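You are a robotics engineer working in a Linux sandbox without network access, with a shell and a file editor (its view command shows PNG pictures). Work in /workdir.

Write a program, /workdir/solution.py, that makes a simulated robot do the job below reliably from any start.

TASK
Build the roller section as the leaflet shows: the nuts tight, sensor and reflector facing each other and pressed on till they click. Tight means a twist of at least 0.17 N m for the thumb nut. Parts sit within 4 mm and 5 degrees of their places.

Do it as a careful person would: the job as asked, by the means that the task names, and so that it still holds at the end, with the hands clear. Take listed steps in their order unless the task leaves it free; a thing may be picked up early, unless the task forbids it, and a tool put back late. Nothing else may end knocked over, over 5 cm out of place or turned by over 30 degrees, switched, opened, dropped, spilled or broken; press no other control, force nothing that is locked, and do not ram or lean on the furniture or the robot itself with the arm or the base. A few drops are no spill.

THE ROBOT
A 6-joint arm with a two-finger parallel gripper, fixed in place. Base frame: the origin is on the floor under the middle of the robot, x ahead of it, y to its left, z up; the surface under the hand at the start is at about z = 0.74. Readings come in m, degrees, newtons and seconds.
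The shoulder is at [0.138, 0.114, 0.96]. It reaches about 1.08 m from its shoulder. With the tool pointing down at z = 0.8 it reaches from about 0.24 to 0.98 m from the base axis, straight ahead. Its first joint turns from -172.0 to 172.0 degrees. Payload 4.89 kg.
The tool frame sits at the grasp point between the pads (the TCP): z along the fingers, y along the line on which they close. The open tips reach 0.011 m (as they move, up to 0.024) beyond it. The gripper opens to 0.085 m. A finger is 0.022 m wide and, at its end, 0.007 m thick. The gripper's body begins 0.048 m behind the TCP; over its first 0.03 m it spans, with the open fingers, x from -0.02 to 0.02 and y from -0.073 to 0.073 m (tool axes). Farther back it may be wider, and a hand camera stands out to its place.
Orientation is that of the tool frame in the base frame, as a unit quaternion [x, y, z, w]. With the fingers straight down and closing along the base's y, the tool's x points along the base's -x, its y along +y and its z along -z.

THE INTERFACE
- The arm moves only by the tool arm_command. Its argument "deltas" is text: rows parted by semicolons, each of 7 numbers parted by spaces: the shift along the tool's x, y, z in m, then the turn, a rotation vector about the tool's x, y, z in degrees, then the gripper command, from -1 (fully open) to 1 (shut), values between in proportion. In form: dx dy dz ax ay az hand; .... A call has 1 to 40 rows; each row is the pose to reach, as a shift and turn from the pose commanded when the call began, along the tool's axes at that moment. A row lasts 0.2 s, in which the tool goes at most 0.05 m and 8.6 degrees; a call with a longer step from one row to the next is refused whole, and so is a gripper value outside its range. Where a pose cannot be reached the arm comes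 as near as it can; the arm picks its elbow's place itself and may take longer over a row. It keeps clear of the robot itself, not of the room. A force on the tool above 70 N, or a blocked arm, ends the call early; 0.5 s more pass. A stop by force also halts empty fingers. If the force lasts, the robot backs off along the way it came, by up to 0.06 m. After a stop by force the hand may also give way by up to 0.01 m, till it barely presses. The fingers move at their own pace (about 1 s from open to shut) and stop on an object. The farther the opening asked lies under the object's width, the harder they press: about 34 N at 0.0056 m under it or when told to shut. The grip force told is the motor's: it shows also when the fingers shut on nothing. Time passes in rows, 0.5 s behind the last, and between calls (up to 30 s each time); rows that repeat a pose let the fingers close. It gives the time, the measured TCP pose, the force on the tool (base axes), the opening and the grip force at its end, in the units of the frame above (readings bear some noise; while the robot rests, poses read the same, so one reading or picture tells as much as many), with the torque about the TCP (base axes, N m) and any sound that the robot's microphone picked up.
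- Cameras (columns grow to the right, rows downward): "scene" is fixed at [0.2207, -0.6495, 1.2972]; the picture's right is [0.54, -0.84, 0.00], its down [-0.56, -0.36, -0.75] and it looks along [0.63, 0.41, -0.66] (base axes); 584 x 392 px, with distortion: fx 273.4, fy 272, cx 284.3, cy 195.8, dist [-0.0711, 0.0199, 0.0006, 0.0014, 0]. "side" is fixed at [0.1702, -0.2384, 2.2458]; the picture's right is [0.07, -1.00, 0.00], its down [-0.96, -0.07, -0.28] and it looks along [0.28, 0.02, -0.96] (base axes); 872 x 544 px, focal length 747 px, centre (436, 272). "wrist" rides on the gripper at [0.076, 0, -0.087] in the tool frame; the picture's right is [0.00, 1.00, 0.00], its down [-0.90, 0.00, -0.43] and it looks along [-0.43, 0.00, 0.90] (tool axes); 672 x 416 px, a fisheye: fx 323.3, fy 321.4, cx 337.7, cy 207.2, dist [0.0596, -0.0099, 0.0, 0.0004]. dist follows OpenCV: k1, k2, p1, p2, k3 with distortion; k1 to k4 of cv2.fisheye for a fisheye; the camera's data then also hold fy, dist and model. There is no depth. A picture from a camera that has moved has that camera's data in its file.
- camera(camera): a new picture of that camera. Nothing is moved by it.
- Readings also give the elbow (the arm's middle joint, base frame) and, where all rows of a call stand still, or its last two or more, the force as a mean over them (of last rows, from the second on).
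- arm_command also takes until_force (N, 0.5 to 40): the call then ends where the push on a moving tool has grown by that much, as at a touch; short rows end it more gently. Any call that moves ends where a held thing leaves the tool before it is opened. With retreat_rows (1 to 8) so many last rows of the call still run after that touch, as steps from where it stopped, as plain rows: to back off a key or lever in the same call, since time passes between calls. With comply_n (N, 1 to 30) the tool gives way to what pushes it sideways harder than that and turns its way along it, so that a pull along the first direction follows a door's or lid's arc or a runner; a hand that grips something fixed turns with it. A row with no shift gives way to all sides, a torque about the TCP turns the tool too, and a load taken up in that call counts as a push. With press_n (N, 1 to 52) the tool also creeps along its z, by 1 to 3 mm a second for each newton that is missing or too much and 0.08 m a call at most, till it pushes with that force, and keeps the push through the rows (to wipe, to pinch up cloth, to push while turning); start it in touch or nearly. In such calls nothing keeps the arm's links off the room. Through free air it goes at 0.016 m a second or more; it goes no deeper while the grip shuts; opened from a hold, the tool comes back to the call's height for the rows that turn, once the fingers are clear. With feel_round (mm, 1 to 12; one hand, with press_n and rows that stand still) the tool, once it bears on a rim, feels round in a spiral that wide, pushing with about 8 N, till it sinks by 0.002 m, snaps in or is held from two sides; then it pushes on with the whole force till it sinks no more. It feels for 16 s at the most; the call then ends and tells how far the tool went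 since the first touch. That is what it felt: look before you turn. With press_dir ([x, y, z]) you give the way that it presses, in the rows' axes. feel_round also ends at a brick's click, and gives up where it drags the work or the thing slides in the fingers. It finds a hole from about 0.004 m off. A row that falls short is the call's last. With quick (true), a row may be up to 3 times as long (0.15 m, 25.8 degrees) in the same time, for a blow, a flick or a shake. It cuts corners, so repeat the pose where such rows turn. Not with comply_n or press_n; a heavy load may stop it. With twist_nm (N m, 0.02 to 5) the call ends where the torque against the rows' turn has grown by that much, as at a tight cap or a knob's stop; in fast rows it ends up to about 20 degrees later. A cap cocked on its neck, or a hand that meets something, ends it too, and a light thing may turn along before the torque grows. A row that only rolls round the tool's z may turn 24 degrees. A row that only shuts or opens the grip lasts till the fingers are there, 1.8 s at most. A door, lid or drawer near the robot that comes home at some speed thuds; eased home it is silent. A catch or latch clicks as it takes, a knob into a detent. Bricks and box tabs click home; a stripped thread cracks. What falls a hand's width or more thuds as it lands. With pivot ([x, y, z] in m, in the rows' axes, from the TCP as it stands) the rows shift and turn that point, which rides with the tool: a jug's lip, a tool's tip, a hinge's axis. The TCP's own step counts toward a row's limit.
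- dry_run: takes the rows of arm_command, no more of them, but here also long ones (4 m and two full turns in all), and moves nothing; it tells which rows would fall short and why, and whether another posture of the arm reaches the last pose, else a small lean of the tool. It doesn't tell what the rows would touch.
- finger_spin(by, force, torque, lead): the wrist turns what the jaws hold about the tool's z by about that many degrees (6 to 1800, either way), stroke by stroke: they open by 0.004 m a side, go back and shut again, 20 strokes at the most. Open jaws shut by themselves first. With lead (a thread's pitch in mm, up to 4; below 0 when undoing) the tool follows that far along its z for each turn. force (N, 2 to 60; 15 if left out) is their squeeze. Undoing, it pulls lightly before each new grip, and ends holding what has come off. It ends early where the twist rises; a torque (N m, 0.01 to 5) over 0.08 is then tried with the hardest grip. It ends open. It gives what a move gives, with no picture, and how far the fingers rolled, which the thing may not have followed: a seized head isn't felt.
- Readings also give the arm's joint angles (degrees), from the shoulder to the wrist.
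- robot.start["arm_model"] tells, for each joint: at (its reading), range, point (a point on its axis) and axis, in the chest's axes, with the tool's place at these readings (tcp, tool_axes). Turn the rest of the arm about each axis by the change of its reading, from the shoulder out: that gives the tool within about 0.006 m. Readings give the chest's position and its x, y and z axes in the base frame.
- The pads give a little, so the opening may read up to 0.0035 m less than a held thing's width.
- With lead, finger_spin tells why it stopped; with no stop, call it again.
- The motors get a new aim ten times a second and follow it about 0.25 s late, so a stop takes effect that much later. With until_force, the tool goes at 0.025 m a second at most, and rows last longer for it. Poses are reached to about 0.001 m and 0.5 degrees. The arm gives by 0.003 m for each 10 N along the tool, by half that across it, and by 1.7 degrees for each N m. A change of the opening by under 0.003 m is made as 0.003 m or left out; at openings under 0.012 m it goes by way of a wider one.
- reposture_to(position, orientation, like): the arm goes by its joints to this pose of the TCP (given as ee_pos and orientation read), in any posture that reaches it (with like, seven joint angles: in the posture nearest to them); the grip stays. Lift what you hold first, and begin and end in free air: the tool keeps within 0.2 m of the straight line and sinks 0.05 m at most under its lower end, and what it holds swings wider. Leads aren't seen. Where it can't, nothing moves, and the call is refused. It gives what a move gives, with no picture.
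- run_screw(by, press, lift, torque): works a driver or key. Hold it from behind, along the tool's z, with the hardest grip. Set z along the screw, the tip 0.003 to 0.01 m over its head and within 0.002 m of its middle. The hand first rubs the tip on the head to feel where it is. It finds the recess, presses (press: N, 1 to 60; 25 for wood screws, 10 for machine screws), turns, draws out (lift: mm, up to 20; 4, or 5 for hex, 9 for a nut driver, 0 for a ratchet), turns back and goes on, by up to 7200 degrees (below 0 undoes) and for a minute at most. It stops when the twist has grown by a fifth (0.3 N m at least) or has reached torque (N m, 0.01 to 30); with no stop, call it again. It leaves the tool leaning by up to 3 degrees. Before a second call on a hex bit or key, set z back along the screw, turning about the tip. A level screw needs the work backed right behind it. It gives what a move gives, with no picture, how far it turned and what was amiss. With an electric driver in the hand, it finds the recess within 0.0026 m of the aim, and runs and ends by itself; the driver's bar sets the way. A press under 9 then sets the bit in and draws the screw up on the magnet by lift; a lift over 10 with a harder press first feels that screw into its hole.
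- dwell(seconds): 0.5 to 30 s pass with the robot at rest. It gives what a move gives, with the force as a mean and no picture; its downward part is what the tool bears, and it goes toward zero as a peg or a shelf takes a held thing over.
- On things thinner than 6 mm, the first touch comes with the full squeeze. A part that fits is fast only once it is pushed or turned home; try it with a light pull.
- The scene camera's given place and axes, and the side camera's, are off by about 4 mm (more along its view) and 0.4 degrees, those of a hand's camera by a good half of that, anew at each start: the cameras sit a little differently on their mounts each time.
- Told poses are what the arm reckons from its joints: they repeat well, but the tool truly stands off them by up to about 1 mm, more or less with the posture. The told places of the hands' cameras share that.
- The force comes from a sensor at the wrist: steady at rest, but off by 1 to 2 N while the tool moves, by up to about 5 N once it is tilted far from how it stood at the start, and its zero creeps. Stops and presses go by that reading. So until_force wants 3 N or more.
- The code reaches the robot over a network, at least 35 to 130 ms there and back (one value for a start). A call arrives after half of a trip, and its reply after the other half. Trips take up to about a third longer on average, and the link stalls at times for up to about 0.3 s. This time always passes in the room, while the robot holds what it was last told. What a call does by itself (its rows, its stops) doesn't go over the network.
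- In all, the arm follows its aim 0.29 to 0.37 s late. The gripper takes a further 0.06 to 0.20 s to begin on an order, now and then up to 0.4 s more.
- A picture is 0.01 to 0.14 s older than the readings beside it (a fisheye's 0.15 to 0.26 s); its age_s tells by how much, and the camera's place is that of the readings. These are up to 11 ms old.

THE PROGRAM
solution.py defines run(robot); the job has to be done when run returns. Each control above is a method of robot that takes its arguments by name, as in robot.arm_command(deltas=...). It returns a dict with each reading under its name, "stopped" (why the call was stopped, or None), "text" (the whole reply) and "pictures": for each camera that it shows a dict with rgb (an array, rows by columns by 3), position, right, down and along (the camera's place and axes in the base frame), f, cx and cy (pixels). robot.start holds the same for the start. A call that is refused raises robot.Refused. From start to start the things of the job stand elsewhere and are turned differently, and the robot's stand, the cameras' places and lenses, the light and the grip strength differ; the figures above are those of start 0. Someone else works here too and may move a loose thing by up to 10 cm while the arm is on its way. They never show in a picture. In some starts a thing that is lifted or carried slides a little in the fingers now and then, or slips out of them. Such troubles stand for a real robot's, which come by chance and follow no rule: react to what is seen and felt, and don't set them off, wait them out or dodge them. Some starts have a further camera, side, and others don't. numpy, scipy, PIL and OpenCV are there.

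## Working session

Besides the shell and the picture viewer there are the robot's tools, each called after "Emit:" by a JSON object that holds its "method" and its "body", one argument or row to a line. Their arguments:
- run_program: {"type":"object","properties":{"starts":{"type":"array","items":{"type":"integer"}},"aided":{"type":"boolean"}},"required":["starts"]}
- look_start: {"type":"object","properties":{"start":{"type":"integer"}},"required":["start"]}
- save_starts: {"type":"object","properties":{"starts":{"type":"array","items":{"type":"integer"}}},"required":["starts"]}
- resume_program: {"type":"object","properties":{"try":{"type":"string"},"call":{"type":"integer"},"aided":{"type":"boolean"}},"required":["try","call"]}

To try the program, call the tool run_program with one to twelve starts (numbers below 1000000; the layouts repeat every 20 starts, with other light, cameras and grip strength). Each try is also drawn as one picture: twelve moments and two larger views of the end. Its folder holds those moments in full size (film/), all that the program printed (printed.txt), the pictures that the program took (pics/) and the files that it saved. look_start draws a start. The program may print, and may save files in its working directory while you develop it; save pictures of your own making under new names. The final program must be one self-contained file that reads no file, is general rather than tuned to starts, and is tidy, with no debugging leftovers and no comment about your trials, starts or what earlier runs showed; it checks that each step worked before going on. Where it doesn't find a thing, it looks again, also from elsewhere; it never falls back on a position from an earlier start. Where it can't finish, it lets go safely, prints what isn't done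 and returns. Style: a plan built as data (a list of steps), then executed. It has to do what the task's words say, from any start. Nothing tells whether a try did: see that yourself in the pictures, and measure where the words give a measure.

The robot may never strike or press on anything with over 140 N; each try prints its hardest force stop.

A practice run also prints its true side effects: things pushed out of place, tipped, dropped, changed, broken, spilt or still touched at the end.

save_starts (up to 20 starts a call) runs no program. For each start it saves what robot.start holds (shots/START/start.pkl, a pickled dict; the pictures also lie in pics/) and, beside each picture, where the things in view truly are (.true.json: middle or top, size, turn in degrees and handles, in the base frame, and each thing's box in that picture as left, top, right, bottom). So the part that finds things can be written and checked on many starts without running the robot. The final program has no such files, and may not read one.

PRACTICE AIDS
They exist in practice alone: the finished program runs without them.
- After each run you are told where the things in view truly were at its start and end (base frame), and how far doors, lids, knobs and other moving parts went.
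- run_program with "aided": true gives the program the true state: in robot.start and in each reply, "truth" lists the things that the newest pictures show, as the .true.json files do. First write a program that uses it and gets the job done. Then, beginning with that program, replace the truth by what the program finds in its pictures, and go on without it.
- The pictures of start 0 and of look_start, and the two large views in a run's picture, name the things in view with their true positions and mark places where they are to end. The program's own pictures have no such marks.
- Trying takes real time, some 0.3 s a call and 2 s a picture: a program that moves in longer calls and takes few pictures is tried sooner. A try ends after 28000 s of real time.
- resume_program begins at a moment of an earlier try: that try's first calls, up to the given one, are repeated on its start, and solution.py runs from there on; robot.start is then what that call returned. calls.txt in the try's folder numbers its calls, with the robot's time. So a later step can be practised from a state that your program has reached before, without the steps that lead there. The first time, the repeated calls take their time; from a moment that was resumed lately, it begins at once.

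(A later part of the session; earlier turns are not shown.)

View /workdir/runs/022_start45/film.png

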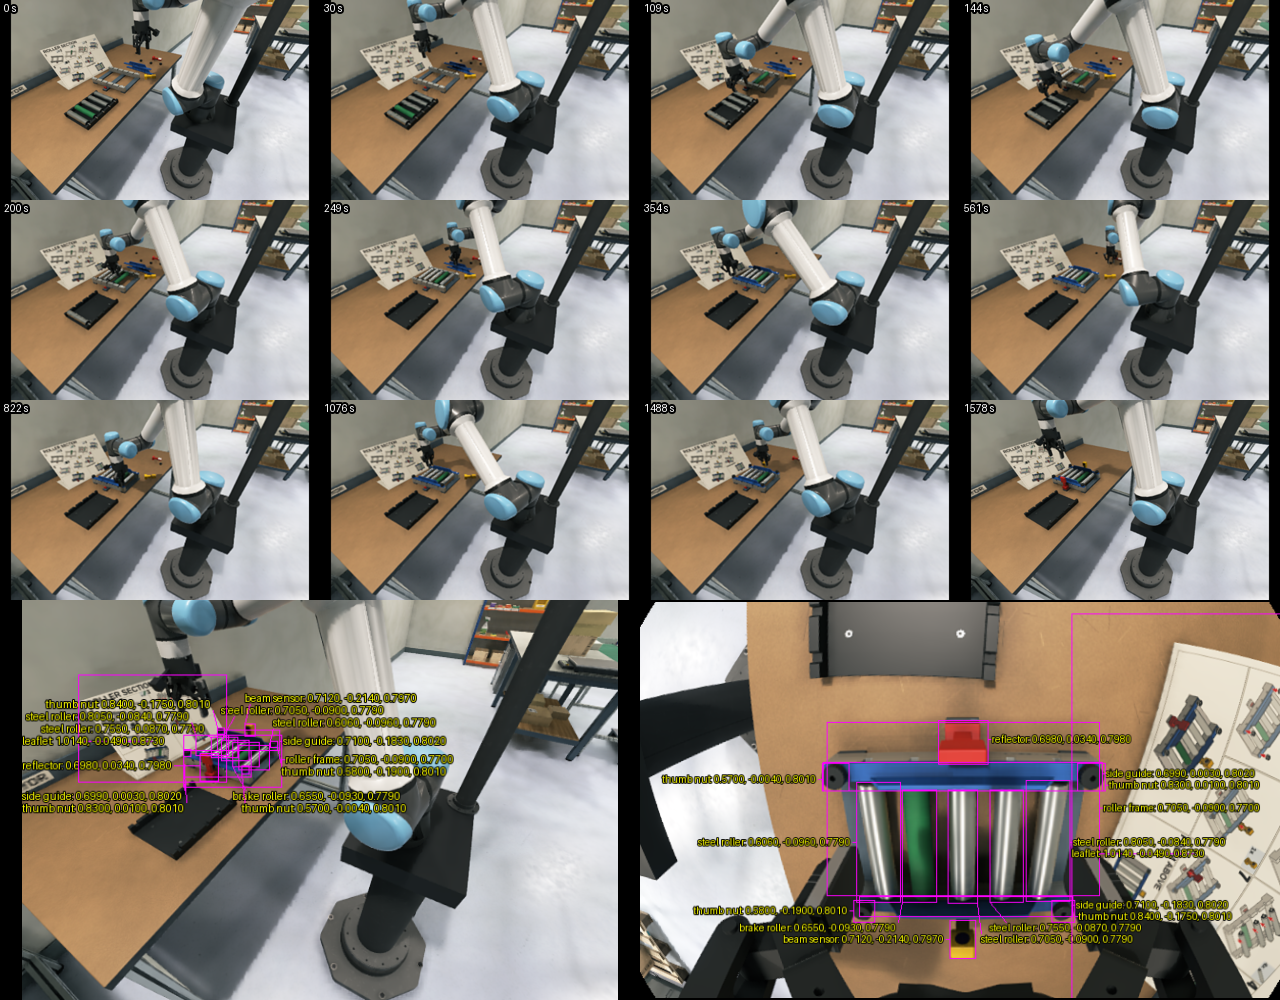

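Emit:
{"method": "run_program", "body": {
  "starts": [48,49,50,51,52,53,54,55,56,57,58,59]
}}

```text
start 48: the program ran to its end; ended at 1414 s after 402 calls; force stops 0; side effects: none; picture: runs/023_start48/film.png
truly, at the start (base frame, m): roller frame middle [0.56, -0.102, 0.77], turned 10.0 degrees; steel roller middle [0.53, 0.314, 0.764], turned -90.0 degrees; steel roller middle [0.53, 0.164, 0.764], turned -90.0 degrees; steel roller middle [0.53, 0.116, 0.764], turned -90.0 degrees; brake roller middle [0.53, 0.264, 0.764], turned -90.0 degrees; steel roller middle [0.53, 0.214, 0.764], turned -90.0 degrees; side guide middle [0.547, -0.306, 0.755], turned 1.0 degrees; side guide middle [0.523, -0.623, 0.755], turned -179.0 degrees; thumb nut middle [0.405, -0.366, 0.748], turned -90.0 degrees; thumb nut middle [0.474, -0.453, 0.748], turned -171.0 degrees; thumb nut middle [0.697, -0.375, 0.748], turned 43.0 degrees; thumb nut middle [0.504, -0.351, 0.748], turned 58.0 degrees; beam sensor middle [0.569, -0.433, 0.754], turned -39.0 degrees; reflector middle [0.686, -0.537, 0.751], turned 116.0 degrees
truly, at the end (base frame, m): roller frame middle [0.559, -0.103, 0.77], turned 10.0 degrees; steel roller middle [0.657, -0.085, 0.779], turned -170.0 degrees; steel roller middle [0.51, -0.111, 0.779], turned -170.0 degrees; steel roller middle [0.461, -0.121, 0.779], turned -170.0 degrees; brake roller middle [0.609, -0.095, 0.779], turned -170.0 degrees; steel roller middle [0.56, -0.103, 0.779], turned -170.0 degrees; side guide middle [0.542, -0.012, 0.802], turned 10.0 degrees; side guide middle [0.577, -0.195, 0.802], turned -170.0 degrees; thumb nut middle [0.414, -0.035, 0.801], turned -74.0 degrees; thumb nut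 middle [0.67, 0.012, 0.801], turned -146.0 degrees; thumb nut middle [0.704, -0.171, 0.801], turned 32.0 degrees; thumb nut middle [0.448, -0.218, 0.801], turned 53.0 degrees; beam sensor middle [0.537, 0.019, 0.797], turned 10.0 degrees; reflector middle [0.582, -0.225, 0.798], turned 11.0 degrees; leaflet middle [0.906, -0.081, 0.873], turned -92.0 degrees
The roller section is built.

start 49: the program ran to its end; ended at 1451 s after 409 calls; force stops 0; side effects: none; picture: runs/023_start49/film.png
truly, at the start (base frame, m): roller frame middle [0.596, -0.039, 0.77], turned -175.0 degrees; steel roller middle [0.53, 0.364, 0.764], turned -90.0 degrees; steel roller middle [0.53, 0.214, 0.764], turned -90.0 degrees; steel roller middle [0.53, 0.166, 0.764], turned -90.0 degrees; brake roller middle [0.53, 0.314, 0.764], turned -90.0 degrees; steel roller middle [0.53, 0.264, 0.764], turned -90.0 degrees; side guide middle [0.545, -0.252, 0.755], turned 0.0 degrees; side guide middle [0.527, -0.303, 0.755], turned 2.0 degrees; thumb nut middle [0.498, -0.472, 0.748], turned -25.0 degrees; thumb nut middle [0.368, -0.154, 0.748], turned 156.0 degrees; thumb nut middle [0.396, -0.543, 0.748], turned 116.0 degrees; thumb nut middle [0.434, -0.416, 0.748], turned -33.0 degrees; beam sensor middle [0.535, -0.401, 0.754], turned 107.0 degrees; reflector middle [0.346, -0.418, 0.751], turned -40.0 degrees
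truly, at the end (base frame, m): roller frame middle [0.595, -0.039, 0.77], turned -175.0 degrees; steel roller middle [0.495, -0.048, 0.779], turned -175.0 degrees; steel roller middle [0.645, -0.035, 0.779], turned -175.0 degrees; steel roller middle [0.695, -0.03, 0.779], turned -175.0 degrees; brake roller middle [0.545, -0.044, 0.779], turned -175.0 degrees; steel roller middle [0.595, -0.039, 0.779], turned -175.0 degrees; side guide middle [0.604, -0.131, 0.802], turned -175.0 degrees; side guide middle [0.587, 0.053, 0.802], turned 5.0 degrees; thumb nut middle [0.733, -0.12, 0.801], turned -12.0 degrees; thumb nut middle [0.717, 0.065, 0.801], turned 153.0 degrees; thumb nut middle [0.474, -0.143, 0.801], turned 128.0 degrees; thumb nut middle [0.457, 0.042, 0.801], turned -21.0 degrees; beam sensor middle [0.606, -0.162, 0.797], turned -175.0 degrees; reflector middle [0.584, 0.085, 0.798], turned -175.0 degrees; leaflet middle [0.898, -0.077, 0.873], turned -84.0 degrees
The roller section is built.

start 50: the program ran to its end; ended at 679 s after 284 calls; force stops 0; side effects: none; picture: runs/023_start50/film.png
truly, at the start (base frame, m): roller frame middle [0.652, -0.065, 0.77], turned -92.0 degrees; steel roller middle [0.68, 0.364, 0.764], turned -90.0 degrees; steel roller middle [0.68, 0.214, 0.764], turned -90.0 degrees; steel roller middle [0.68, 0.166, 0.764], turned -90.0 degrees; brake roller middle [0.68, 0.314, 0.764], turned -90.0 degrees; steel roller middle [0.68, 0.264, 0.764], turned -90.0 degrees; side guide middle [0.677, -0.255, 0.755], turned -4.0 degrees; side guide middle [0.714, -0.308, 0.755], turned 2.0 degrees; thumb nut middle [0.938, -0.373, 0.748], turned 38.0 degrees; thumb nut middle [0.79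, -0.57, 0.748], turned 161.0 degrees; thumb nut middle [0.644, -0.393, 0.748], turned 88.0 degrees; thumb nut middle [0.585, -0.591, 0.748], turned -60.0 degrees; beam sensor middle [0.659, -0.484, 0.754], turned -70.0 degrees; reflector middle [0.545, -0.467, 0.751], turned -20.0 degrees
truly, at the end (base frame, m): roller frame middle [0.652, -0.065, 0.77], turned -92.0 degrees; steel roller middle [0.649, -0.165, 0.779], turned -92.0 degrees; steel roller middle [0.654, -0.015, 0.779], turned -92.0 degrees; steel roller middle [0.656, 0.035, 0.779], turned -92.0 degrees; brake roller middle [0.651, -0.115, 0.779], turned -92.0 degrees; steel roller middle [0.653, -0.065, 0.779], turned -92.0 degrees; side guide middle [0.746, -0.069, 0.802], turned -92.0 degrees; side guide middle [0.706, -0.359, 0.75], turned 5.0 degrees; thumb nut middle [0.938, -0.373, 0.748], turned 38.0 degrees; thumb nut middle [0.79, -0.57, 0.748], turned 161.0 degrees; thumb nut middle [0.644, -0.395, 0.748], turned 87.0 degrees; thumb nut middle [0.585, -0.591, 0.748], turned -60.0 degrees; beam sensor middle [0.659, -0.484, 0.754], turned -70.0 degrees; reflector middle [0.545, -0.467, 0.751], turned -20.0 degrees; leaflet middle [0.972, 0.059, 0.873], turned -71.0 degrees
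side guide 2: the part slipped out of the fingers
side guide 2: the part slipped out of the fingers
side guide 2: the hand cannot get at the side guide
side guide 2: the hand cannot get at the side guide
side guide 2: the hand cannot get at the side guide
side guide 2: the hand cannot get at the side guide
side guide 2: the hand cannot get at the side guide
Not done: side guide 2, thumb nut 1, tightening nut 1, thumb nut 2, tightening nut 2, thumb nut 3, tightening nut 3, thumb nut 4, tightening nut 4, sensor, reflector

start 51: the program ran to its end; ended at 1417 s after 407 calls; force stops 0; side effects: none; picture: runs/023_start51/film.png
truly, at the start (base frame, m): roller frame middle [0.655, -0.142, 0.77], turned -94.0 degrees; steel roller middle [0.68, 0.264, 0.764], turned -90.0 degrees; steel roller middle [0.68, 0.114, 0.764], turned -90.0 degrees; steel roller middle [0.68, 0.066, 0.764], turned -90.0 degrees; brake roller middle [0.68, 0.214, 0.764], turned -90.0 degrees; steel roller middle [0.68, 0.164, 0.764], turned -90.0 degrees; side guide middle [0.762, -0.34, 0.755], turned -3.0 degrees; side guide middle [0.752, -0.45, 0.755], turned -1.0 degrees; thumb nut middle [0.531, -0.585, 0.748], turned 139.0 degrees; thumb nut middle [0.835, -0.628, 0.748], turned 106.0 degrees; thumb nut middle [0.687, -0.542, 0.748], turned -13.0 degrees; thumb nut middle [0.701, -0.495, 0.748], turned -79.0 degrees; beam sensor middle [0.528, -0.432, 0.754], turned 153.0 degrees; reflector middle [0.808, -0.543, 0.751], turned 53.0 degrees
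truly, at the end (base frame, m): roller frame middle [0.655, -0.142, 0.77], turned -94.0 degrees; steel roller middle [0.649, -0.242, 0.779], turned -94.0 degrees; steel roller middle [0.658, -0.092, 0.779], turned -94.0 degrees; steel roller middle [0.662, -0.042, 0.779], turned -94.0 degrees; brake roller middle [0.652, -0.192, 0.779], turned -93.0 degrees; steel roller middle [0.656, -0.142, 0.779], turned -94.0 degrees; side guide middle [0.749, -0.148, 0.802], turned -94.0 degrees; side guide middle [0.562, -0.136, 0.802], turned 87.0 degrees; thumb nut middle [0.756, -0.018, 0.801], turned 172.0 degrees; thumb nut middle [0.74, -0.277, 0.801], turned 108.0 degrees; thumb nut middle [0.554, -0.266, 0.801], turned -33.0 degrees; thumb nut middle [0.57, -0.006, 0.801], turned -72.0 degrees; beam sensor middle [0.779, -0.15, 0.797], turned -94.0 degrees; reflector middle [0.531, -0.134, 0.798], turned -95.0 degrees
The roller section is built.

start 52: the program ran to its end; ended at 1483 s after 411 calls; force stops 0; side effects: none; picture: runs/023_start52/film.png
truly, at the start (base frame, m): roller frame middle [0.64, -0.143, 0.77], turned -93.0 degrees; steel roller middle [0.63, 0.264, 0.764], turned -90.0 degrees; steel roller middle [0.63, 0.114, 0.764], turned -90.0 degrees; steel roller middle [0.63, 0.066, 0.764], turned -90.0 degrees; brake roller middle [0.63, 0.214, 0.764], turned -90.0 degrees; steel roller middle [0.63, 0.164, 0.764], turned -90.0 degrees; side guide middle [0.706, -0.369, 0.755], turned 179.0 degrees; side guide middle [0.604, -0.59, 0.755], turned -70.0 degrees; thumb nut middle [0.878, -0.598, 0.748], turned 174.0 degrees; thumb nut middle [0.752, -0.573, 0.748], turned 5.0 degrees; thumb nut middle [0.566,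 -0.412, 0.748], turned 152.0 degrees; thumb nut middle [0.484, -0.496, 0.748], turned 168.0 degrees; beam sensor middle [0.483, -0.361, 0.754], turned -88.0 degrees; reflector middle [0.789, -0.461, 0.751], turned -78.0 degrees
truly, at the end (base frame, m): roller frame middle [0.639, -0.143, 0.77], turned -93.0 degrees; steel roller middle [0.635, -0.242, 0.779], turned -93.0 degrees; steel roller middle [0.643, -0.093, 0.779], turned -93.0 degrees; steel roller middle [0.644, -0.043, 0.779], turned -93.0 degrees; brake roller middle [0.637, -0.193, 0.779], turned -92.0 degrees; steel roller middle [0.64, -0.143, 0.779], turned -93.0 degrees; side guide middle [0.732, -0.148, 0.802], turned -93.0 degrees; side guide middle [0.547, -0.139, 0.802], turned 87.0 degrees; thumb nut middle [0.726, -0.277, 0.801], turned 174.0 degrees; thumb nut middle [0.738, -0.017, 0.801], turned 6.0 degrees; thumb nut middle [0.552, -0.008, 0.801], turned 155.0 degrees; thumb nut middle [0.54, -0.268, 0.801], turned 171.0 degrees; beam sensor middle [0.763, -0.148, 0.797], turned -93.0 degrees; reflector middle [0.515, -0.137, 0.798], turned -93.0 degrees
sensor: the sensor is no longer where it was
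The roller section is built.

start 53: the program ran to its end; ended at 1690 s after 494 calls; force stops 0; side effects: none; picture: runs/023_start53/film.png
truly, at the start (base frame, m): roller frame middle [0.676, -0.093, 0.77], turned -80.0 degrees; steel roller middle [0.68, 0.314, 0.764], turned -90.0 degrees; steel roller middle [0.68, 0.164, 0.764], turned -90.0 degrees; steel roller middle [0.68, 0.116, 0.764], turned -90.0 degrees; brake roller middle [0.68, 0.264, 0.764], turned -90.0 degrees; steel roller middle [0.68, 0.214, 0.764], turned -90.0 degrees; side guide middle [0.643, -0.305, 0.755], turned -6.0 degrees; side guide middle [0.717, -0.392, 0.755], turned -3.0 degrees; thumb nut middle [0.657, -0.458, 0.748], turned -170.0 degrees; thumb nut middle [0.897, -0.508, 0.748], turned 30.0 degrees; thumb nut middle [0.846, -0.598, 0.748], turned 151.0 degrees; thumb nut middle [0.638, -0.552, 0.748], turned -117.0 degrees; beam sensor middle [0.573, -0.594, 0.754], turned -12.0 degrees; reflector middle [0.776, -0.494, 0.751], turned 15.0 degrees
truly, at the end (base frame, m): roller frame middle [0.675, -0.092, 0.77], turned -81.0 degrees; steel roller middle [0.692, -0.191, 0.779], turned -81.0 degrees; steel roller middle [0.667, -0.043, 0.779], turned -81.0 degrees; steel roller middle [0.659, 0.007, 0.779], turned -81.0 degrees; brake roller middle [0.684, -0.142, 0.779], turned -81.0 degrees; steel roller middle [0.675, -0.093, 0.779], turned -81.0 degrees; side guide middle [0.767, -0.077, 0.802], turned -81.0 degrees; side guide middle [0.584, -0.106, 0.802], turned 99.0 degrees; thumb nut middle [0.562, 0.021, 0.801], turned -147.0 degrees; thumb nut middle [0.746, 0.051, 0.801], turned 47.0 degrees; thumb nut middle [0.788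, -0.205, 0.801], turned 109.0 degrees; thumb nut middle [0.605, -0.236, 0.801], turned -173.0 degrees; beam sensor middle [0.797, -0.072, 0.797], turned -81.0 degrees; reflector middle [0.553, -0.112, 0.798], turned -81.0 degrees
steel roller 4: the part slipped out of the fingers
sensor: the part slipped out of the fingers
The roller section is built.

start 54: the program ran to its end; ended at 1490 s after 409 calls; force stops 0; side effects: none; picture: runs/023_start54/film.png
truly, at the start (base frame, m): roller frame middle [0.666, -0.089, 0.77], turned -95.0 degrees; steel roller middle [0.63, 0.314, 0.764], turned -90.0 degrees; steel roller middle [0.63, 0.164, 0.764], turned -90.0 degrees; steel roller middle [0.63, 0.116, 0.764], turned -90.0 degrees; brake roller middle [0.63, 0.264, 0.764], turned -90.0 degrees; steel roller middle [0.63, 0.214, 0.764], turned -90.0 degrees; side guide middle [0.703, -0.278, 0.755], turned -2.0 degrees; side guide middle [0.702, -0.401, 0.755], turned 12.0 degrees; thumb nut middle [0.713, -0.586, 0.748], turned -99.0 degrees; thumb nut middle [0.473, -0.386, 0.748], turned -103.0 degrees; thumb nut middle [0.575, -0.475, 0.748], turned -171.0 degrees; thumb nut middle [0.587, -0.524, 0.748], turned -173.0 degrees; beam sensor middle [0.674, -0.495, 0.754], turned 106.0 degrees; reflector middle [0.802, -0.572, 0.751], turned -34.0 degrees
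truly, at the end (base frame, m): roller frame middle [0.665, -0.088, 0.77], turned -95.0 degrees; steel roller middle [0.658, -0.188, 0.779], turned -95.0 degrees; steel roller middle [0.669, -0.039, 0.779], turned -95.0 degrees; steel roller middle [0.674, 0.011, 0.779], turned -95.0 degrees; brake roller middle [0.661, -0.138, 0.779], turned -95.0 degrees; steel roller middle [0.666, -0.089, 0.779], turned -95.0 degrees; side guide middle [0.757, -0.097, 0.802], turned -95.0 degrees; side guide middle [0.572, -0.08, 0.802], turned 85.0 degrees; thumb nut middle [0.747, -0.226, 0.801], turned -99.0 degrees; thumb nut middle [0.583, 0.049, 0.801], turned -112.0 degrees; thumb nut middle [0.562, -0.21, 0.801], turned -171.0 degrees; thumb nut middle [0.768, 0.034, 0.801], turned -130.0 degrees; beam sensor middle [0.789, -0.099, 0.797], turned -95.0 degrees; reflector middle [0.542, -0.078, 0.798], turned -95.0 degrees
The roller section is built.

start 55: the program ran to its end; ended at 1490 s after 419 calls; force stops 0; side effects: none; picture: runs/023_start55/film.png
truly, at the start (base frame, m): roller frame middle [0.627, 0.024, 0.77], turned -92.0 degrees; steel roller middle [0.68, 0.414, 0.764], turned -90.0 degrees; steel roller middle [0.68, 0.264, 0.764], turned -90.0 degrees; steel roller middle [0.68, 0.216, 0.764], turned -90.0 degrees; brake roller middle [0.68, 0.364, 0.764], turned -90.0 degrees; steel roller middle [0.68, 0.314, 0.764], turned -90.0 degrees; side guide middle [0.769, -0.231, 0.755], turned -3.0 degrees; side guide middle [0.561, -0.356, 0.755], turned 92.0 degrees; thumb nut middle [0.707, -0.332, 0.748], turned -66.0 degrees; thumb nut middle [0.617, -0.347, 0.748], turned 64.0 degrees; thumb nut middle [0.742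, -0.482, 0.748], turned 51.0 degrees; thumb nut middle [0.68, -0.425, 0.748], turned -58.0 degrees; beam sensor middle [0.82, -0.012, 0.754], turned -65.0 degrees; reflector middle [0.832, -0.133, 0.751], turned -31.0 degrees
truly, at the end (base frame, m): roller frame middle [0.626, 0.024, 0.77], turned -92.0 degrees; steel roller middle [0.623, -0.076, 0.779], turned -92.0 degrees; steel roller middle [0.628, 0.073, 0.779], turned -92.0 degrees; steel roller middle [0.63, 0.124, 0.779], turned -92.0 degrees; brake roller middle [0.625, -0.026, 0.779], turned -92.0 degrees; steel roller middle [0.626, 0.024, 0.779], turned -92.0 degrees; side guide middle [0.719, 0.02, 0.802], turned -92.0 degrees; side guide middle [0.533, 0.027, 0.802], turned 88.0 degrees; thumb nut middle [0.529, -0.103, 0.801], turned -94.0 degrees; thumb nut middle [0.537, 0.157, 0.801], turned 100.0 degrees; thumb nut middle [0.714, -0.109, 0.801], turned 55.0 degrees; thumb nut middle [0.723, 0.151, 0.801], turned -24.0 degrees; beam sensor middle [0.75, 0.02, 0.797], turned -92.0 degrees; reflector middle [0.502, 0.028, 0.798], turned -92.0 degrees
sensor: the sensor is no longer where it was
The roller section is built.

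start 56: the program ran to its end; ended at 1589 s after 523 calls; force stops 0; side effects: none; picture: runs/023_start56/film.png
truly, at the start (base frame, m): roller frame middle [0.639, -0.056, 0.77], turned 0.0 degrees; steel roller middle [0.58, 0.364, 0.764], turned -90.0 degrees; steel roller middle [0.58, 0.214, 0.764], turned -90.0 degrees; steel roller middle [0.58, 0.166, 0.764], turned -90.0 degrees; brake roller middle [0.58, 0.314, 0.764], turned -90.0 degrees; steel roller middle [0.58, 0.264, 0.764], turned -90.0 degrees; side guide middle [0.545, -0.245, 0.755], turned -174.0 degrees; side guide middle [0.595, -0.307, 0.755], turned -1.0 degrees; thumb nut middle [0.641, -0.553, 0.748], turned 73.0 degrees; thumb nut middle [0.414, -0.358, 0.748], turned 83.0 degrees; thumb nut middle [0.576, -0.362, 0.748], turned -70.0 degrees; thumb nut middle [0.618, -0.456, 0.748], turned 7.0 degrees; beam sensor middle [0.471, -0.385, 0.754], turned -177.0 degrees; reflector middle [0.479, -0.521, 0.751], turned -33.0 degrees
truly, at the end (base frame, m): roller frame middle [0.638, -0.056, 0.77], turned 0.0 degrees; steel roller middle [0.738, -0.056, 0.779], turned -180.0 degrees; steel roller middle [0.588, -0.057, 0.779], turned -180.0 degrees; steel roller middle [0.537, -0.057, 0.779], turned -180.0 degrees; brake roller middle [0.688, -0.056, 0.779], turned -180.0 degrees; steel roller middle [0.638, -0.057, 0.779], turned 180.0 degrees; side guide middle [0.638, 0.037, 0.802], turned 0.0 degrees; side guide middle [0.638, -0.15, 0.802], turned -180.0 degrees; thumb nut middle [0.767, 0.037, 0.801], turned 98.0 degrees; thumb nut middle [0.507, 0.036, 0.801], turned 119.0 degrees; thumb nut middle [0.508, -0.15, 0.801], turned -92.0 degrees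; thumb nut middle [0.768, -0.149, 0.801], turned 12.0 degrees; beam sensor middle [0.637, 0.068, 0.797], turned 0.0 degrees; reflector middle [0.638, -0.18, 0.798], turned 0.0 degrees; leaflet middle [0.948, -0.137, 0.873], turned -80.0 degrees
thumb nut 1: the thumb nut has been moved
The roller section is built.

start 57: the program ran to its end; ended at 1548 s after 466 calls; force stops 0; side effects: none; picture: runs/023_start57/film.png
truly, at the start (base frame, m): roller frame middle [0.772, -0.044, 0.77], turned -180.0 degrees; steel roller middle [0.73, 0.364, 0.764], turned -90.0 degrees; steel roller middle [0.73, 0.214, 0.764], turned -90.0 degrees; steel roller middle [0.73, 0.166, 0.764], turned -90.0 degrees; brake roller middle [0.73, 0.314, 0.764], turned -90.0 degrees; steel roller middle [0.73, 0.264, 0.764], turned -90.0 degrees; side guide middle [0.76, -0.254, 0.755], turned 0.0 degrees; side guide middle [0.703, -0.299, 0.755], turned 3.0 degrees; thumb nut middle [0.968, -0.439, 0.748], turned -71.0 degrees; thumb nut middle [0.569, -0.039, 0.748], turned 158.0 degrees; thumb nut middle [0.64, -0.484, 0.748], turned 117.0 degrees; thumb nut middle [0.927, -0.383, 0.748], turned -141.0 degrees; beam sensor middle [0.753, -0.4, 0.754], turned 167.0 degrees; reflector middle [0.715, -0.537, 0.751], turned -31.0 degrees
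truly, at the end (base frame, m): roller frame middle [0.771, -0.044, 0.77], turned -180.0 degrees; steel roller middle [0.671, -0.045, 0.779], turned -180.0 degrees; steel roller middle [0.821, -0.045, 0.779], turned 180.0 degrees; steel roller middle [0.871, -0.044, 0.779], turned -180.0 degrees; brake roller middle [0.72, -0.045, 0.779], turned -180.0 degrees; steel roller middle [0.771, -0.045, 0.779], turned -180.0 degrees; side guide middle [0.772, -0.137, 0.802], turned -180.0 degrees; side guide middle [0.771, 0.049, 0.802], turned 0.0 degrees; thumb nut middle [0.901, -0.137, 0.801], turned -62.0 degrees; thumb nut middle [0.901, 0.049, 0.801], turned 135.0 degrees; thumb nut middle [0.641, -0.137, 0.801], turned 120.0 degrees; thumb nut middle [0.641, 0.049, 0.801], turned -139.0 degrees; beam sensor middle [0.771, -0.168, 0.797], turned -180.0 degrees; reflector middle [0.771, 0.08, 0.798], turned -180.0 degrees; leaflet middle [1.109, -0.132, 0.873], turned -104.0 degrees
The roller section is built.

start 58: the program ran to its end; ended at 1711 s after 509 calls; force stops 0; side effects: none; picture: runs/023_start58/film.png
truly, at the start (base frame, m): roller frame middle [0.675, -0.007, 0.77], turned 174.0 degrees; steel roller middle [0.63, 0.414, 0.764], turned -90.0 degrees; steel roller middle [0.63, 0.264, 0.764], turned -90.0 degrees; steel roller middle [0.63, 0.216, 0.764], turned -90.0 degrees; brake roller middle [0.63, 0.364, 0.764], turned -90.0 degrees; steel roller middle [0.63, 0.314, 0.764], turned -90.0 degrees; side guide middle [0.917, -0.426, 0.755], turned -100.0 degrees; side guide middle [0.602, -0.301, 0.755], turned 1.0 degrees; thumb nut middle [0.609, -0.35, 0.748], turned 8.0 degrees; thumb nut middle [0.583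, -0.524, 0.748], turned 19.0 degrees; thumb nut middle [0.557, -0.207, 0.748], turned -12.0 degrees; thumb nut middle [0.645, -0.463, 0.748], turned 156.0 degrees; beam sensor middle [0.681, -0.218, 0.754], turned -113.0 degrees; reflector middle [0.775, -0.383, 0.751], turned -80.0 degrees; leaflet middle [1.004, 0.11, 0.873], turned -92.0 degrees
truly, at the end (base frame, m): roller frame middle [0.674, -0.006, 0.77], turned 174.0 degrees; steel roller middle [0.575, 0.004, 0.779], turned 174.0 degrees; steel roller middle [0.723, -0.012, 0.779], turned 174.0 degrees; steel roller middle [0.774, -0.018, 0.779], turned 174.0 degrees; brake roller middle [0.625, -0.001, 0.779], turned 174.0 degrees; steel roller middle [0.674, -0.006, 0.779], turned 174.0 degrees; side guide middle [0.684, 0.087, 0.802], turned -6.0 degrees; side guide middle [0.664, -0.099, 0.802], turned 174.0 degrees; thumb nut middle [0.555, 0.1, 0.801], turned 39.0 degrees; thumb nut middle [0.535, -0.084, 0.801], turned 22.0 degrees; thumb nut middle [0.813, 0.072, 0.801], turned -12.0 degrees; thumb nut middle [0.793, -0.112, 0.801], turned 156.0 degrees; beam sensor middle [0.661, -0.129, 0.797], turned 174.0 degrees; reflector middle [0.687, 0.117, 0.798], turned 174.0 degrees; leaflet middle [1.004, 0.11, 0.873], turned -92.0 degrees
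steel roller 1: the part slipped out of the fingers
sensor: the part slipped out of the fingers
The roller section is built.

start 59: the program ran to its end; ended at 1550 s after 426 calls; force stops 0; side effects: none; picture: runs/023_start59/film.png
truly, at the start (base frame, m): roller frame middle [0.74, -0.056, 0.77], turned -168.0 degrees; steel roller middle [0.68, 0.364, 0.764], turned -90.0 degrees; steel roller middle [0.68, 0.214, 0.764], turned -90.0 degrees; steel roller middle [0.68, 0.166, 0.764], turned -90.0 degrees; brake roller middle [0.68, 0.314, 0.764], turned -90.0 degrees; steel roller middle [0.68, 0.264, 0.764], turned -90.0 degrees; side guide middle [0.678, -0.26, 0.755], turned -3.0 degrees; side guide middle [0.757, -0.304, 0.755], turned 0.0 degrees; thumb nut middle [0.591, -0.381, 0.748], turned -72.0 degrees; thumb nut middle [0.53, -0.37, 0.748], turned 129.0 degrees; thumb nut middle [0.663, -0.405, 0.748], turned 44.0 degrees; thumb nut middle [0.9, -0.412, 0.748], turned 2.0 degrees; beam sensor middle [0.702, -0.498, 0.754], turned -90.0 degrees; reflector middle [0.897, -0.492, 0.751], turned 56.0 degrees
truly, at the end (base frame, m): roller frame middle [0.739, -0.055, 0.77], turned -168.0 degrees; steel roller middle [0.641, -0.076, 0.779], turned -168.0 degrees; steel roller middle [0.788, -0.046, 0.779], turned -169.0 degrees; steel roller middle [0.836, -0.036, 0.779], turned -168.0 degrees; brake roller middle [0.689, -0.066, 0.779], turned -168.0 degrees; steel roller middle [0.739, -0.056, 0.779], turned -169.0 degrees; side guide middle [0.757, -0.147, 0.802], turned -168.0 degrees; side guide middle [0.72, 0.036, 0.802], turned 12.0 degrees; thumb nut middle [0.63, -0.173, 0.801], turned -86.0 degrees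; thumb nut middle [0.593, 0.01, 0.801], turned 146.0 degrees; thumb nut middle [0.885, -0.121, 0.801], turned 61.0 degrees; thumb nut middle [0.847, 0.062, 0.801], turned 16.0 degrees; beam sensor middle [0.763, -0.177, 0.797], turned -168.0 degrees; reflector middle [0.714, 0.066, 0.798], turned -168.0 degrees; leaflet middle [1.053, -0.171, 0.873], turned -93.0 degrees
thumb nut 1: the part slipped out of the fingers
The roller section is built.
```

```bash
cd /workdir; wc -l src/*.py; cat src/h_scene.py
```

```text
   84 src/a_geometry.py
  110 src/b_shapes.py
  119 src/c_parts.py
  185 src/d_view.py
  115 src/e_fit.py
  185 src/f_find.py
  147 src/g_arm.py
  249 src/h_scene.py
  314 src/i_worker.py
  198 src/j_job.py
 1706 total


# ---------------------------------------------------------------- what stands where, and what the hand clears

def block_points(x, y, z, pitch):
    """Points on the surface of a block given by its three ranges (mm)."""
    axes = [np.linspace(low, high, 1 + math.ceil((high - low) / pitch)) for low, high in (x, y, z)]
    points = np.stack(np.meshgrid(*axes), -1).reshape(-1, 3)
    return points[((points == points.min(0)) | (points == points.max(0))).any(1)] * MM


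HOVER, LIFT = 0.07, 0.04
LEANS = (0, 15, -15, 30, -30, 45, -45, -53, -60)
BALL = unit(block_points((-1, 1), (-1, 1), (-1, 1), 0.5))
HAND_BODY = np.vstack([block_points((-20, 20), (-63, 63), (-78, -48), 12),
                       block_points((-38, 38), (-48, 48), (-150, -78), 14),
                       block_points((38, 98), (-28, 28), (-120, -70), 12),
                       block_points((-42, 42), (-42, 42), (-240, -150), 22)])


@functools.lru_cache(maxsize=64)
def finger_points(opening):
    tip, inner = tip_reach(opening) / MM, opening / 2 / MM
    finger = np.vstack([block_points((-11, 11), (inner, inner + 7.5), (tip - 14, tip), 5),
                        block_points((-11, 11), (inner, inner + 10.5), (tip - 24, tip - 16), 6),
                        block_points((-11, 11), (inner, inner + 14), (tip - 36, tip - 26), 7),
                        block_points((-14, 14), (inner, inner + 31), (-70, tip - 36), 10)])
    return np.vstack([finger, finger * (1, -1, 1)])


@dataclass(eq=False)
class Part:
    kind: Kind
    pose: np.ndarray

    @property
    def middle(self):
        return middle_of(self.kind.shape, self.pose)


@dataclass
class Grip:
    """A tool pose at which to shut the fingers on a part, and the part's pose in the tool's axes then."""
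    pose: np.ndarray
    held: np.ndarray
    width: float
    opening: float
    roll: float
    cost: float


@dataclass
class Transfer:
    """A grip, and where the part goes with it: to a seat on the frame, or else to a pose on the bench."""
    grip: Grip
    seat: np.ndarray = None
    spot: np.ndarray = None


def grips_on(part, level, leans):
    """Ways to grip a part where it rests, leaning about the line between the pads or rolled across it."""
    for site in part.kind.sites:
        across, point = part.pose[:3, :3] @ site.across, apply(part.pose, np.array(site.point) * MM)
        slope = math.degrees(math.asin(np.clip(across[2], -1, 1)))
        if abs(slope) > (8 if part.kind.shape is NUT else 35):
            continue
        width = site.width * MM
        opening = width + (0.008 if part.kind.shape is ROLLER else 0.015)
        for side, lean, roll in itertools.product((-1, 1), leans, site.rolls if len(leans) > 1 else (0,)):
            facing = flat(point, heading(across) - 90 * side)
            square = facing @ turn(X, side * slope) @ turn(Y, 180 - lean)
            pose = facing @ turn(X, side * slope * (abs(slope) > 10) + roll) @ turn(Y, 180 - lean)
            corner = 0.011 * abs(pose[2, 0]) + (opening / 2 + 0.007) * abs(pose[2, 1])
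            too_low = max(0.0, level + site.floor * MM + corner - point[2] - site.depth * MM * pose[2, 2])
            away = pose[2, :3] if part.kind.shape is NUT else Z / pose[2, 2]
            back = shift(*(site.depth * MM - tip_reach(width)) * Z + too_low * away)
            blind = pose[:3, 0] @ part.pose[:3, :3] @ site.outlook < 0
            cost = site.cost + 0.5 * abs(lean) + 1.5 * abs(roll) + abs(slope) + 40 * blind
            yield Grip(pose @ back, inverse(square @ back) @ part.pose, width, opening, roll, cost)


@dataclass
class Scene:
    kinematics: Kinematics
    level: float = 0.74
    area: np.ndarray = None
    frame: np.ndarray = None
    fixtures: list = field(default_factory=list)
    loose: list = field(default_factory=list)
    fitted: list = field(default_factory=list)

    def assembly(self):
        """The parts that sit on the frame, as shapes with poses."""
        return [(kind.shape, self.frame @ seat) for kind, seat in self.fitted]

    def obstacles(self, without=None):
        frame = [] if self.frame is None else [(FRAME, self.frame)] + self.assembly()
        return frame + self.fixtures + [(part.kind.shape, part.pose) for part in self.loose if part is not without]

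    def touches(self, points, margin, without=None):
        low, high = points.min(0) - margin, points.max(0) + margin
        for shape, pose in self.obstacles(without):
            corners = apply(pose, shape.corners)
            if (corners.max(0) > low).all() and (corners.min(0) < high).all():
                near = points[points[:, 2] < corners[:, 2].max() + margin]
                if shape.holds(apply(inverse(pose), near), margin).any():
                    return True
        return False

    def has_room(self, shape, pose):
        """Whether a thing at that pose would be clear of the other things."""
        middle = middle_of(shape, pose)
        core = middle + 0.7 * (apply(pose, shape.hull) - middle)
        return not self.touches(np.vstack([core, middle]), -0.0015)

    def admits(self, pose, opening, margin, without=None, load=None):
        """Whether the arm reaches the pose with its fingers and load that far from all things."""
        if not self.kinematics.reaches(pose):
            return False
        wrist = self.kinematics.solve(pose)[1][1:]
        body = np.vstack([apply(pose, HAND_BODY), (wrist[:, None] + 0.06 * BALL).reshape(-1, 3)])
        ends = apply(pose, finger_points(opening) if load is None else np.vstack([finger_points(opening), load]))
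        return (body[:, 2].min() > self.level + 0.015 and ends[:, 2].min() > self.level + margin - 0.004
                and not self.touches(ends, margin, without) and not self.touches(body, max(margin, 0.012), without))

    def route(self, start, goal, opening, load=None):
        """Waypoints from one pose in free air to another, no higher than they have to be."""
        inward = unit((self.kinematics.base - (start[:3, 3] + goal[:3, 3]) / 2) * (1, 1, 0))
        lowest = min(start[2, 3], goal[2, 3])
        for margin, height, detour in itertools.product((0.018, 0.008), np.arange(0, 0.32, 0.02), (0, 0.08, 0.16)):
            ends = [raised(pose, max(0, lowest + height - pose[2, 3])) for pose in (start, goal)]
            line = self.kinematics.line(*ends)
            waypoints = [ends[0], shift(*inward * detour) @ line[len(line) // 2], ends[1]] if detour else ends
            poses = [pose for a, b in zip(waypoints, waypoints[1:]) for pose in self.kinematics.line(a, b, 0.02)]
            risers = self.kinematics.line(start, ends[0], 0.02) + self.kinematics.line(ends[1], goal, 0.02)
            if (all(self.admits(pose, opening, margin, load=load) for pose in poses)
                    and all(self.admits(pose, opening, 0.002, load=load) for pose in risers)):
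                return waypoints + [goal]
        return None

    def low_route(self, start, goal, opening, load):
        """A route that keeps the load low over the bench for as long as the way is free."""
        ends = []
        for end in raised(goal, start[2, 3] - goal[2, 3]), shift(*(goal - start)[:2, 3]) @ start:
            level = self.kinematics.line(start, end, 0.02)
            free = list(itertools.takewhile(lambda pose: self.admits(pose, opening, 0.011, load=load), level))
            ends += free[-1:] if len(free) == len(level) else free[:-2][-1:]
        for end in sorted(ends, key=lambda end: np.dot(gap(end, goal), (1, 0.0003))):
            rest = self.route(end, goal, opening, load)
            if rest:
                return [end] + rest
        return self.route(start, goal, opening, load)

    def grips(self, part, leans=(0,), rest=None):
        """The grips that can be had on a part, the best first; with rest, those that can set it down so."""
        grips = grips_on(part, self.level, leans)
        if rest is not None:
            grips = [grip for grip in grips if self.clears_bench(part.kind.resting(rest) @ inverse(grip.held), grip)]
        for grip in sorted(grips, key=lambda grip: grip.cost):
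            if (self.kinematics.reaches(raised(grip.pose, LIFT)) and self.admits(grip.pose, grip.opening, 0.001)
                    and self.admits(grip.pose @ shift(z=-HOVER), FULL_OPENING, 0.008)):
                grip.cost += 0 if self.admits(grip.pose, grip.opening, 0.0045, part) else 15
                yield grip

    def spinning_grips(self, foot, now):
        """Upright tool poses round a nut whose foot is at that point, the nearest to the present one first."""
        for yaw in sorted(range(-180, 180, 30), key=abs):
            pose = hand_pose(foot + 0.035 * Z, heading(-now[:, 0]) + yaw)
            if self.kinematics.reaches(pose) and self.admits(raised(pose, 0.05), 0.04, 0.008):
                yield pose

    @staticmethod
    def clears_bench(pose, grip):
        return (pose[2, 2] < -0.49 and apply(pose, HAND_BODY)[:, 2].min() > 0.015
                and apply(pose, finger_points(grip.opening))[:, 2].min() > 0.001)

    def is_free(self, points, margin, without=None):
        """Whether the points are well on the bench and outside the boxes round all things."""
        for shape, pose in self.obstacles(without):
            local = apply(inverse(pose), points)
            if ((local > shape.low.min(0) - margin) & (local < shape.high.max(0) + margin)).all(1).any():
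                return False
        return bool(((points[:, :2] > self.area[0] + 0.05) & (points[:, :2] < self.area[1] - 0.05)).all())

    def spots(self, part, room):
        """Points of the bench within easy reach that have that much room round them, the handiest first."""
        points = plan_grid(*self.area, self.level)[::12, ::12].reshape(-1, 3)
        unhandy = abs(np.linalg.norm((points - self.kinematics.base)[:, :2], axis=1) - 0.62)
        from_edge = abs(points[:, None, :2] - self.area).min((1, 2))
        costs = (np.linalg.norm(points - part.middle, axis=1) + 1.5 * np.maximum(unhandy - 0.1, 0)
                 + 2 * np.maximum(0.15 - from_edge, 0))
        return (points[i] for i in np.argsort(costs) if unhandy[i] < 0.2 and self.is_free(points[i:i + 1], room, part))

    def to_seat(self, part, seats):
        """The transfer with an upright hand that needs the least turning of the wrist, if there is one."""
        options = []
        for grip, seat in itertools.product(self.grips(part) if part.pose[2, 2] > 0.6 else (), seats):
            goal = self.frame @ seat @ inverse(grip.held)
            if goal[2, 2] < -0.9 and self.kinematics.reaches(goal) and self.kinematics.reaches(raised(goal, HOVER)):
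                rolls = [self.kinematics.solve(pose)[0][5] for pose in (grip.pose, goal)]
                options.append((grip.cost + 0.02 * (abs(rolls[1]) + abs(rolls[1] - rolls[0])), goal, grip, seat))
        return next((Transfer(grip, seat) for _, goal, grip, seat in sorted(options, key=lambda option: option[0])
                     if self.admits(goal, grip.opening, 0.001, part)), None)

    def settings_down(self, part, grips, rest, room=0.05):
        """Transfers by one of the grips that leave the part resting that way at a free place, the best first."""
        for point in itertools.islice(self.spots(part, room), 60 if grips else 0):
            options = []
            for spot in (flat(point, yaw) @ part.kind.resting(rest) for yaw in range(0, 360, 20)):
                if self.is_free(apply(spot, part.kind.shape.hull), 0.03, part):
                    goals = [(grip, spot @ inverse(grip.held)) for grip in grips]
                    options += [(grip.cost + 0.1 * gap(grip.pose, goal)[1] + 100 * (1 + goal[2, 2]), goal, grip, spot)
                                for grip, goal in goals if self.kinematics.reaches(goal, 1.5)]
            possible = (Transfer(grip, spot=spot) for _, goal, grip, spot in sorted(options, key=lambda o: o[0])
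                        if self.kinematics.reaches(raised(goal, HOVER)) and self.admits(goal, grip.opening, 0.003, part)
                        and self.admits(goal @ shift(z=-HOVER), grip.opening, 0.008, part))
            yield from itertools.islice(possible, 12)

    def to_bench(self, part, grips, rest, useful):
        """The best of those transfers after which the part is in a useful place, if there is one."""
        return next((transfer for transfer in itertools.islice(self.settings_down(part, grips, rest), 100)
                     if self.supposing(part, transfer.spot, useful)), None)

    @staticmethod
    def supposing(part, pose, question):
        """The answer to the question if the part were at that pose."""
        actual, part.pose = part.pose, pose
        answer = question()
        part.pose = actual
        return answer

    def transfer(self, part, seats):
        """The next move on a part's way: to its seat, else upright onto the bench, to a handier rest or aside."""
        upright = part.kind.rests[0]

        def seating():
            return self.to_seat(part, seats)

        def turning(rest=upright):
            return list(itertools.islice(self.grips(part, LEANS, rest), 8))

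        transfer = seating() or self.to_bench(part, turning(), upright, seating)
        rests = sorted(part.kind.rests, key=lambda rest: -rest[2, :3] @ part.pose[2, :3])
        for rest in rests:
            transfer = transfer or self.to_bench(part, turning(rest), rest, lambda: seating() or turning())
        for room in (0.13, 0.08):
            transfer = transfer or next((aside for aside in self.settings_down(part, turning(rests[0]), rests[0], room)
                                         if gap(aside.spot, part.pose)[0] > 0.08), None)
        return transfer
```

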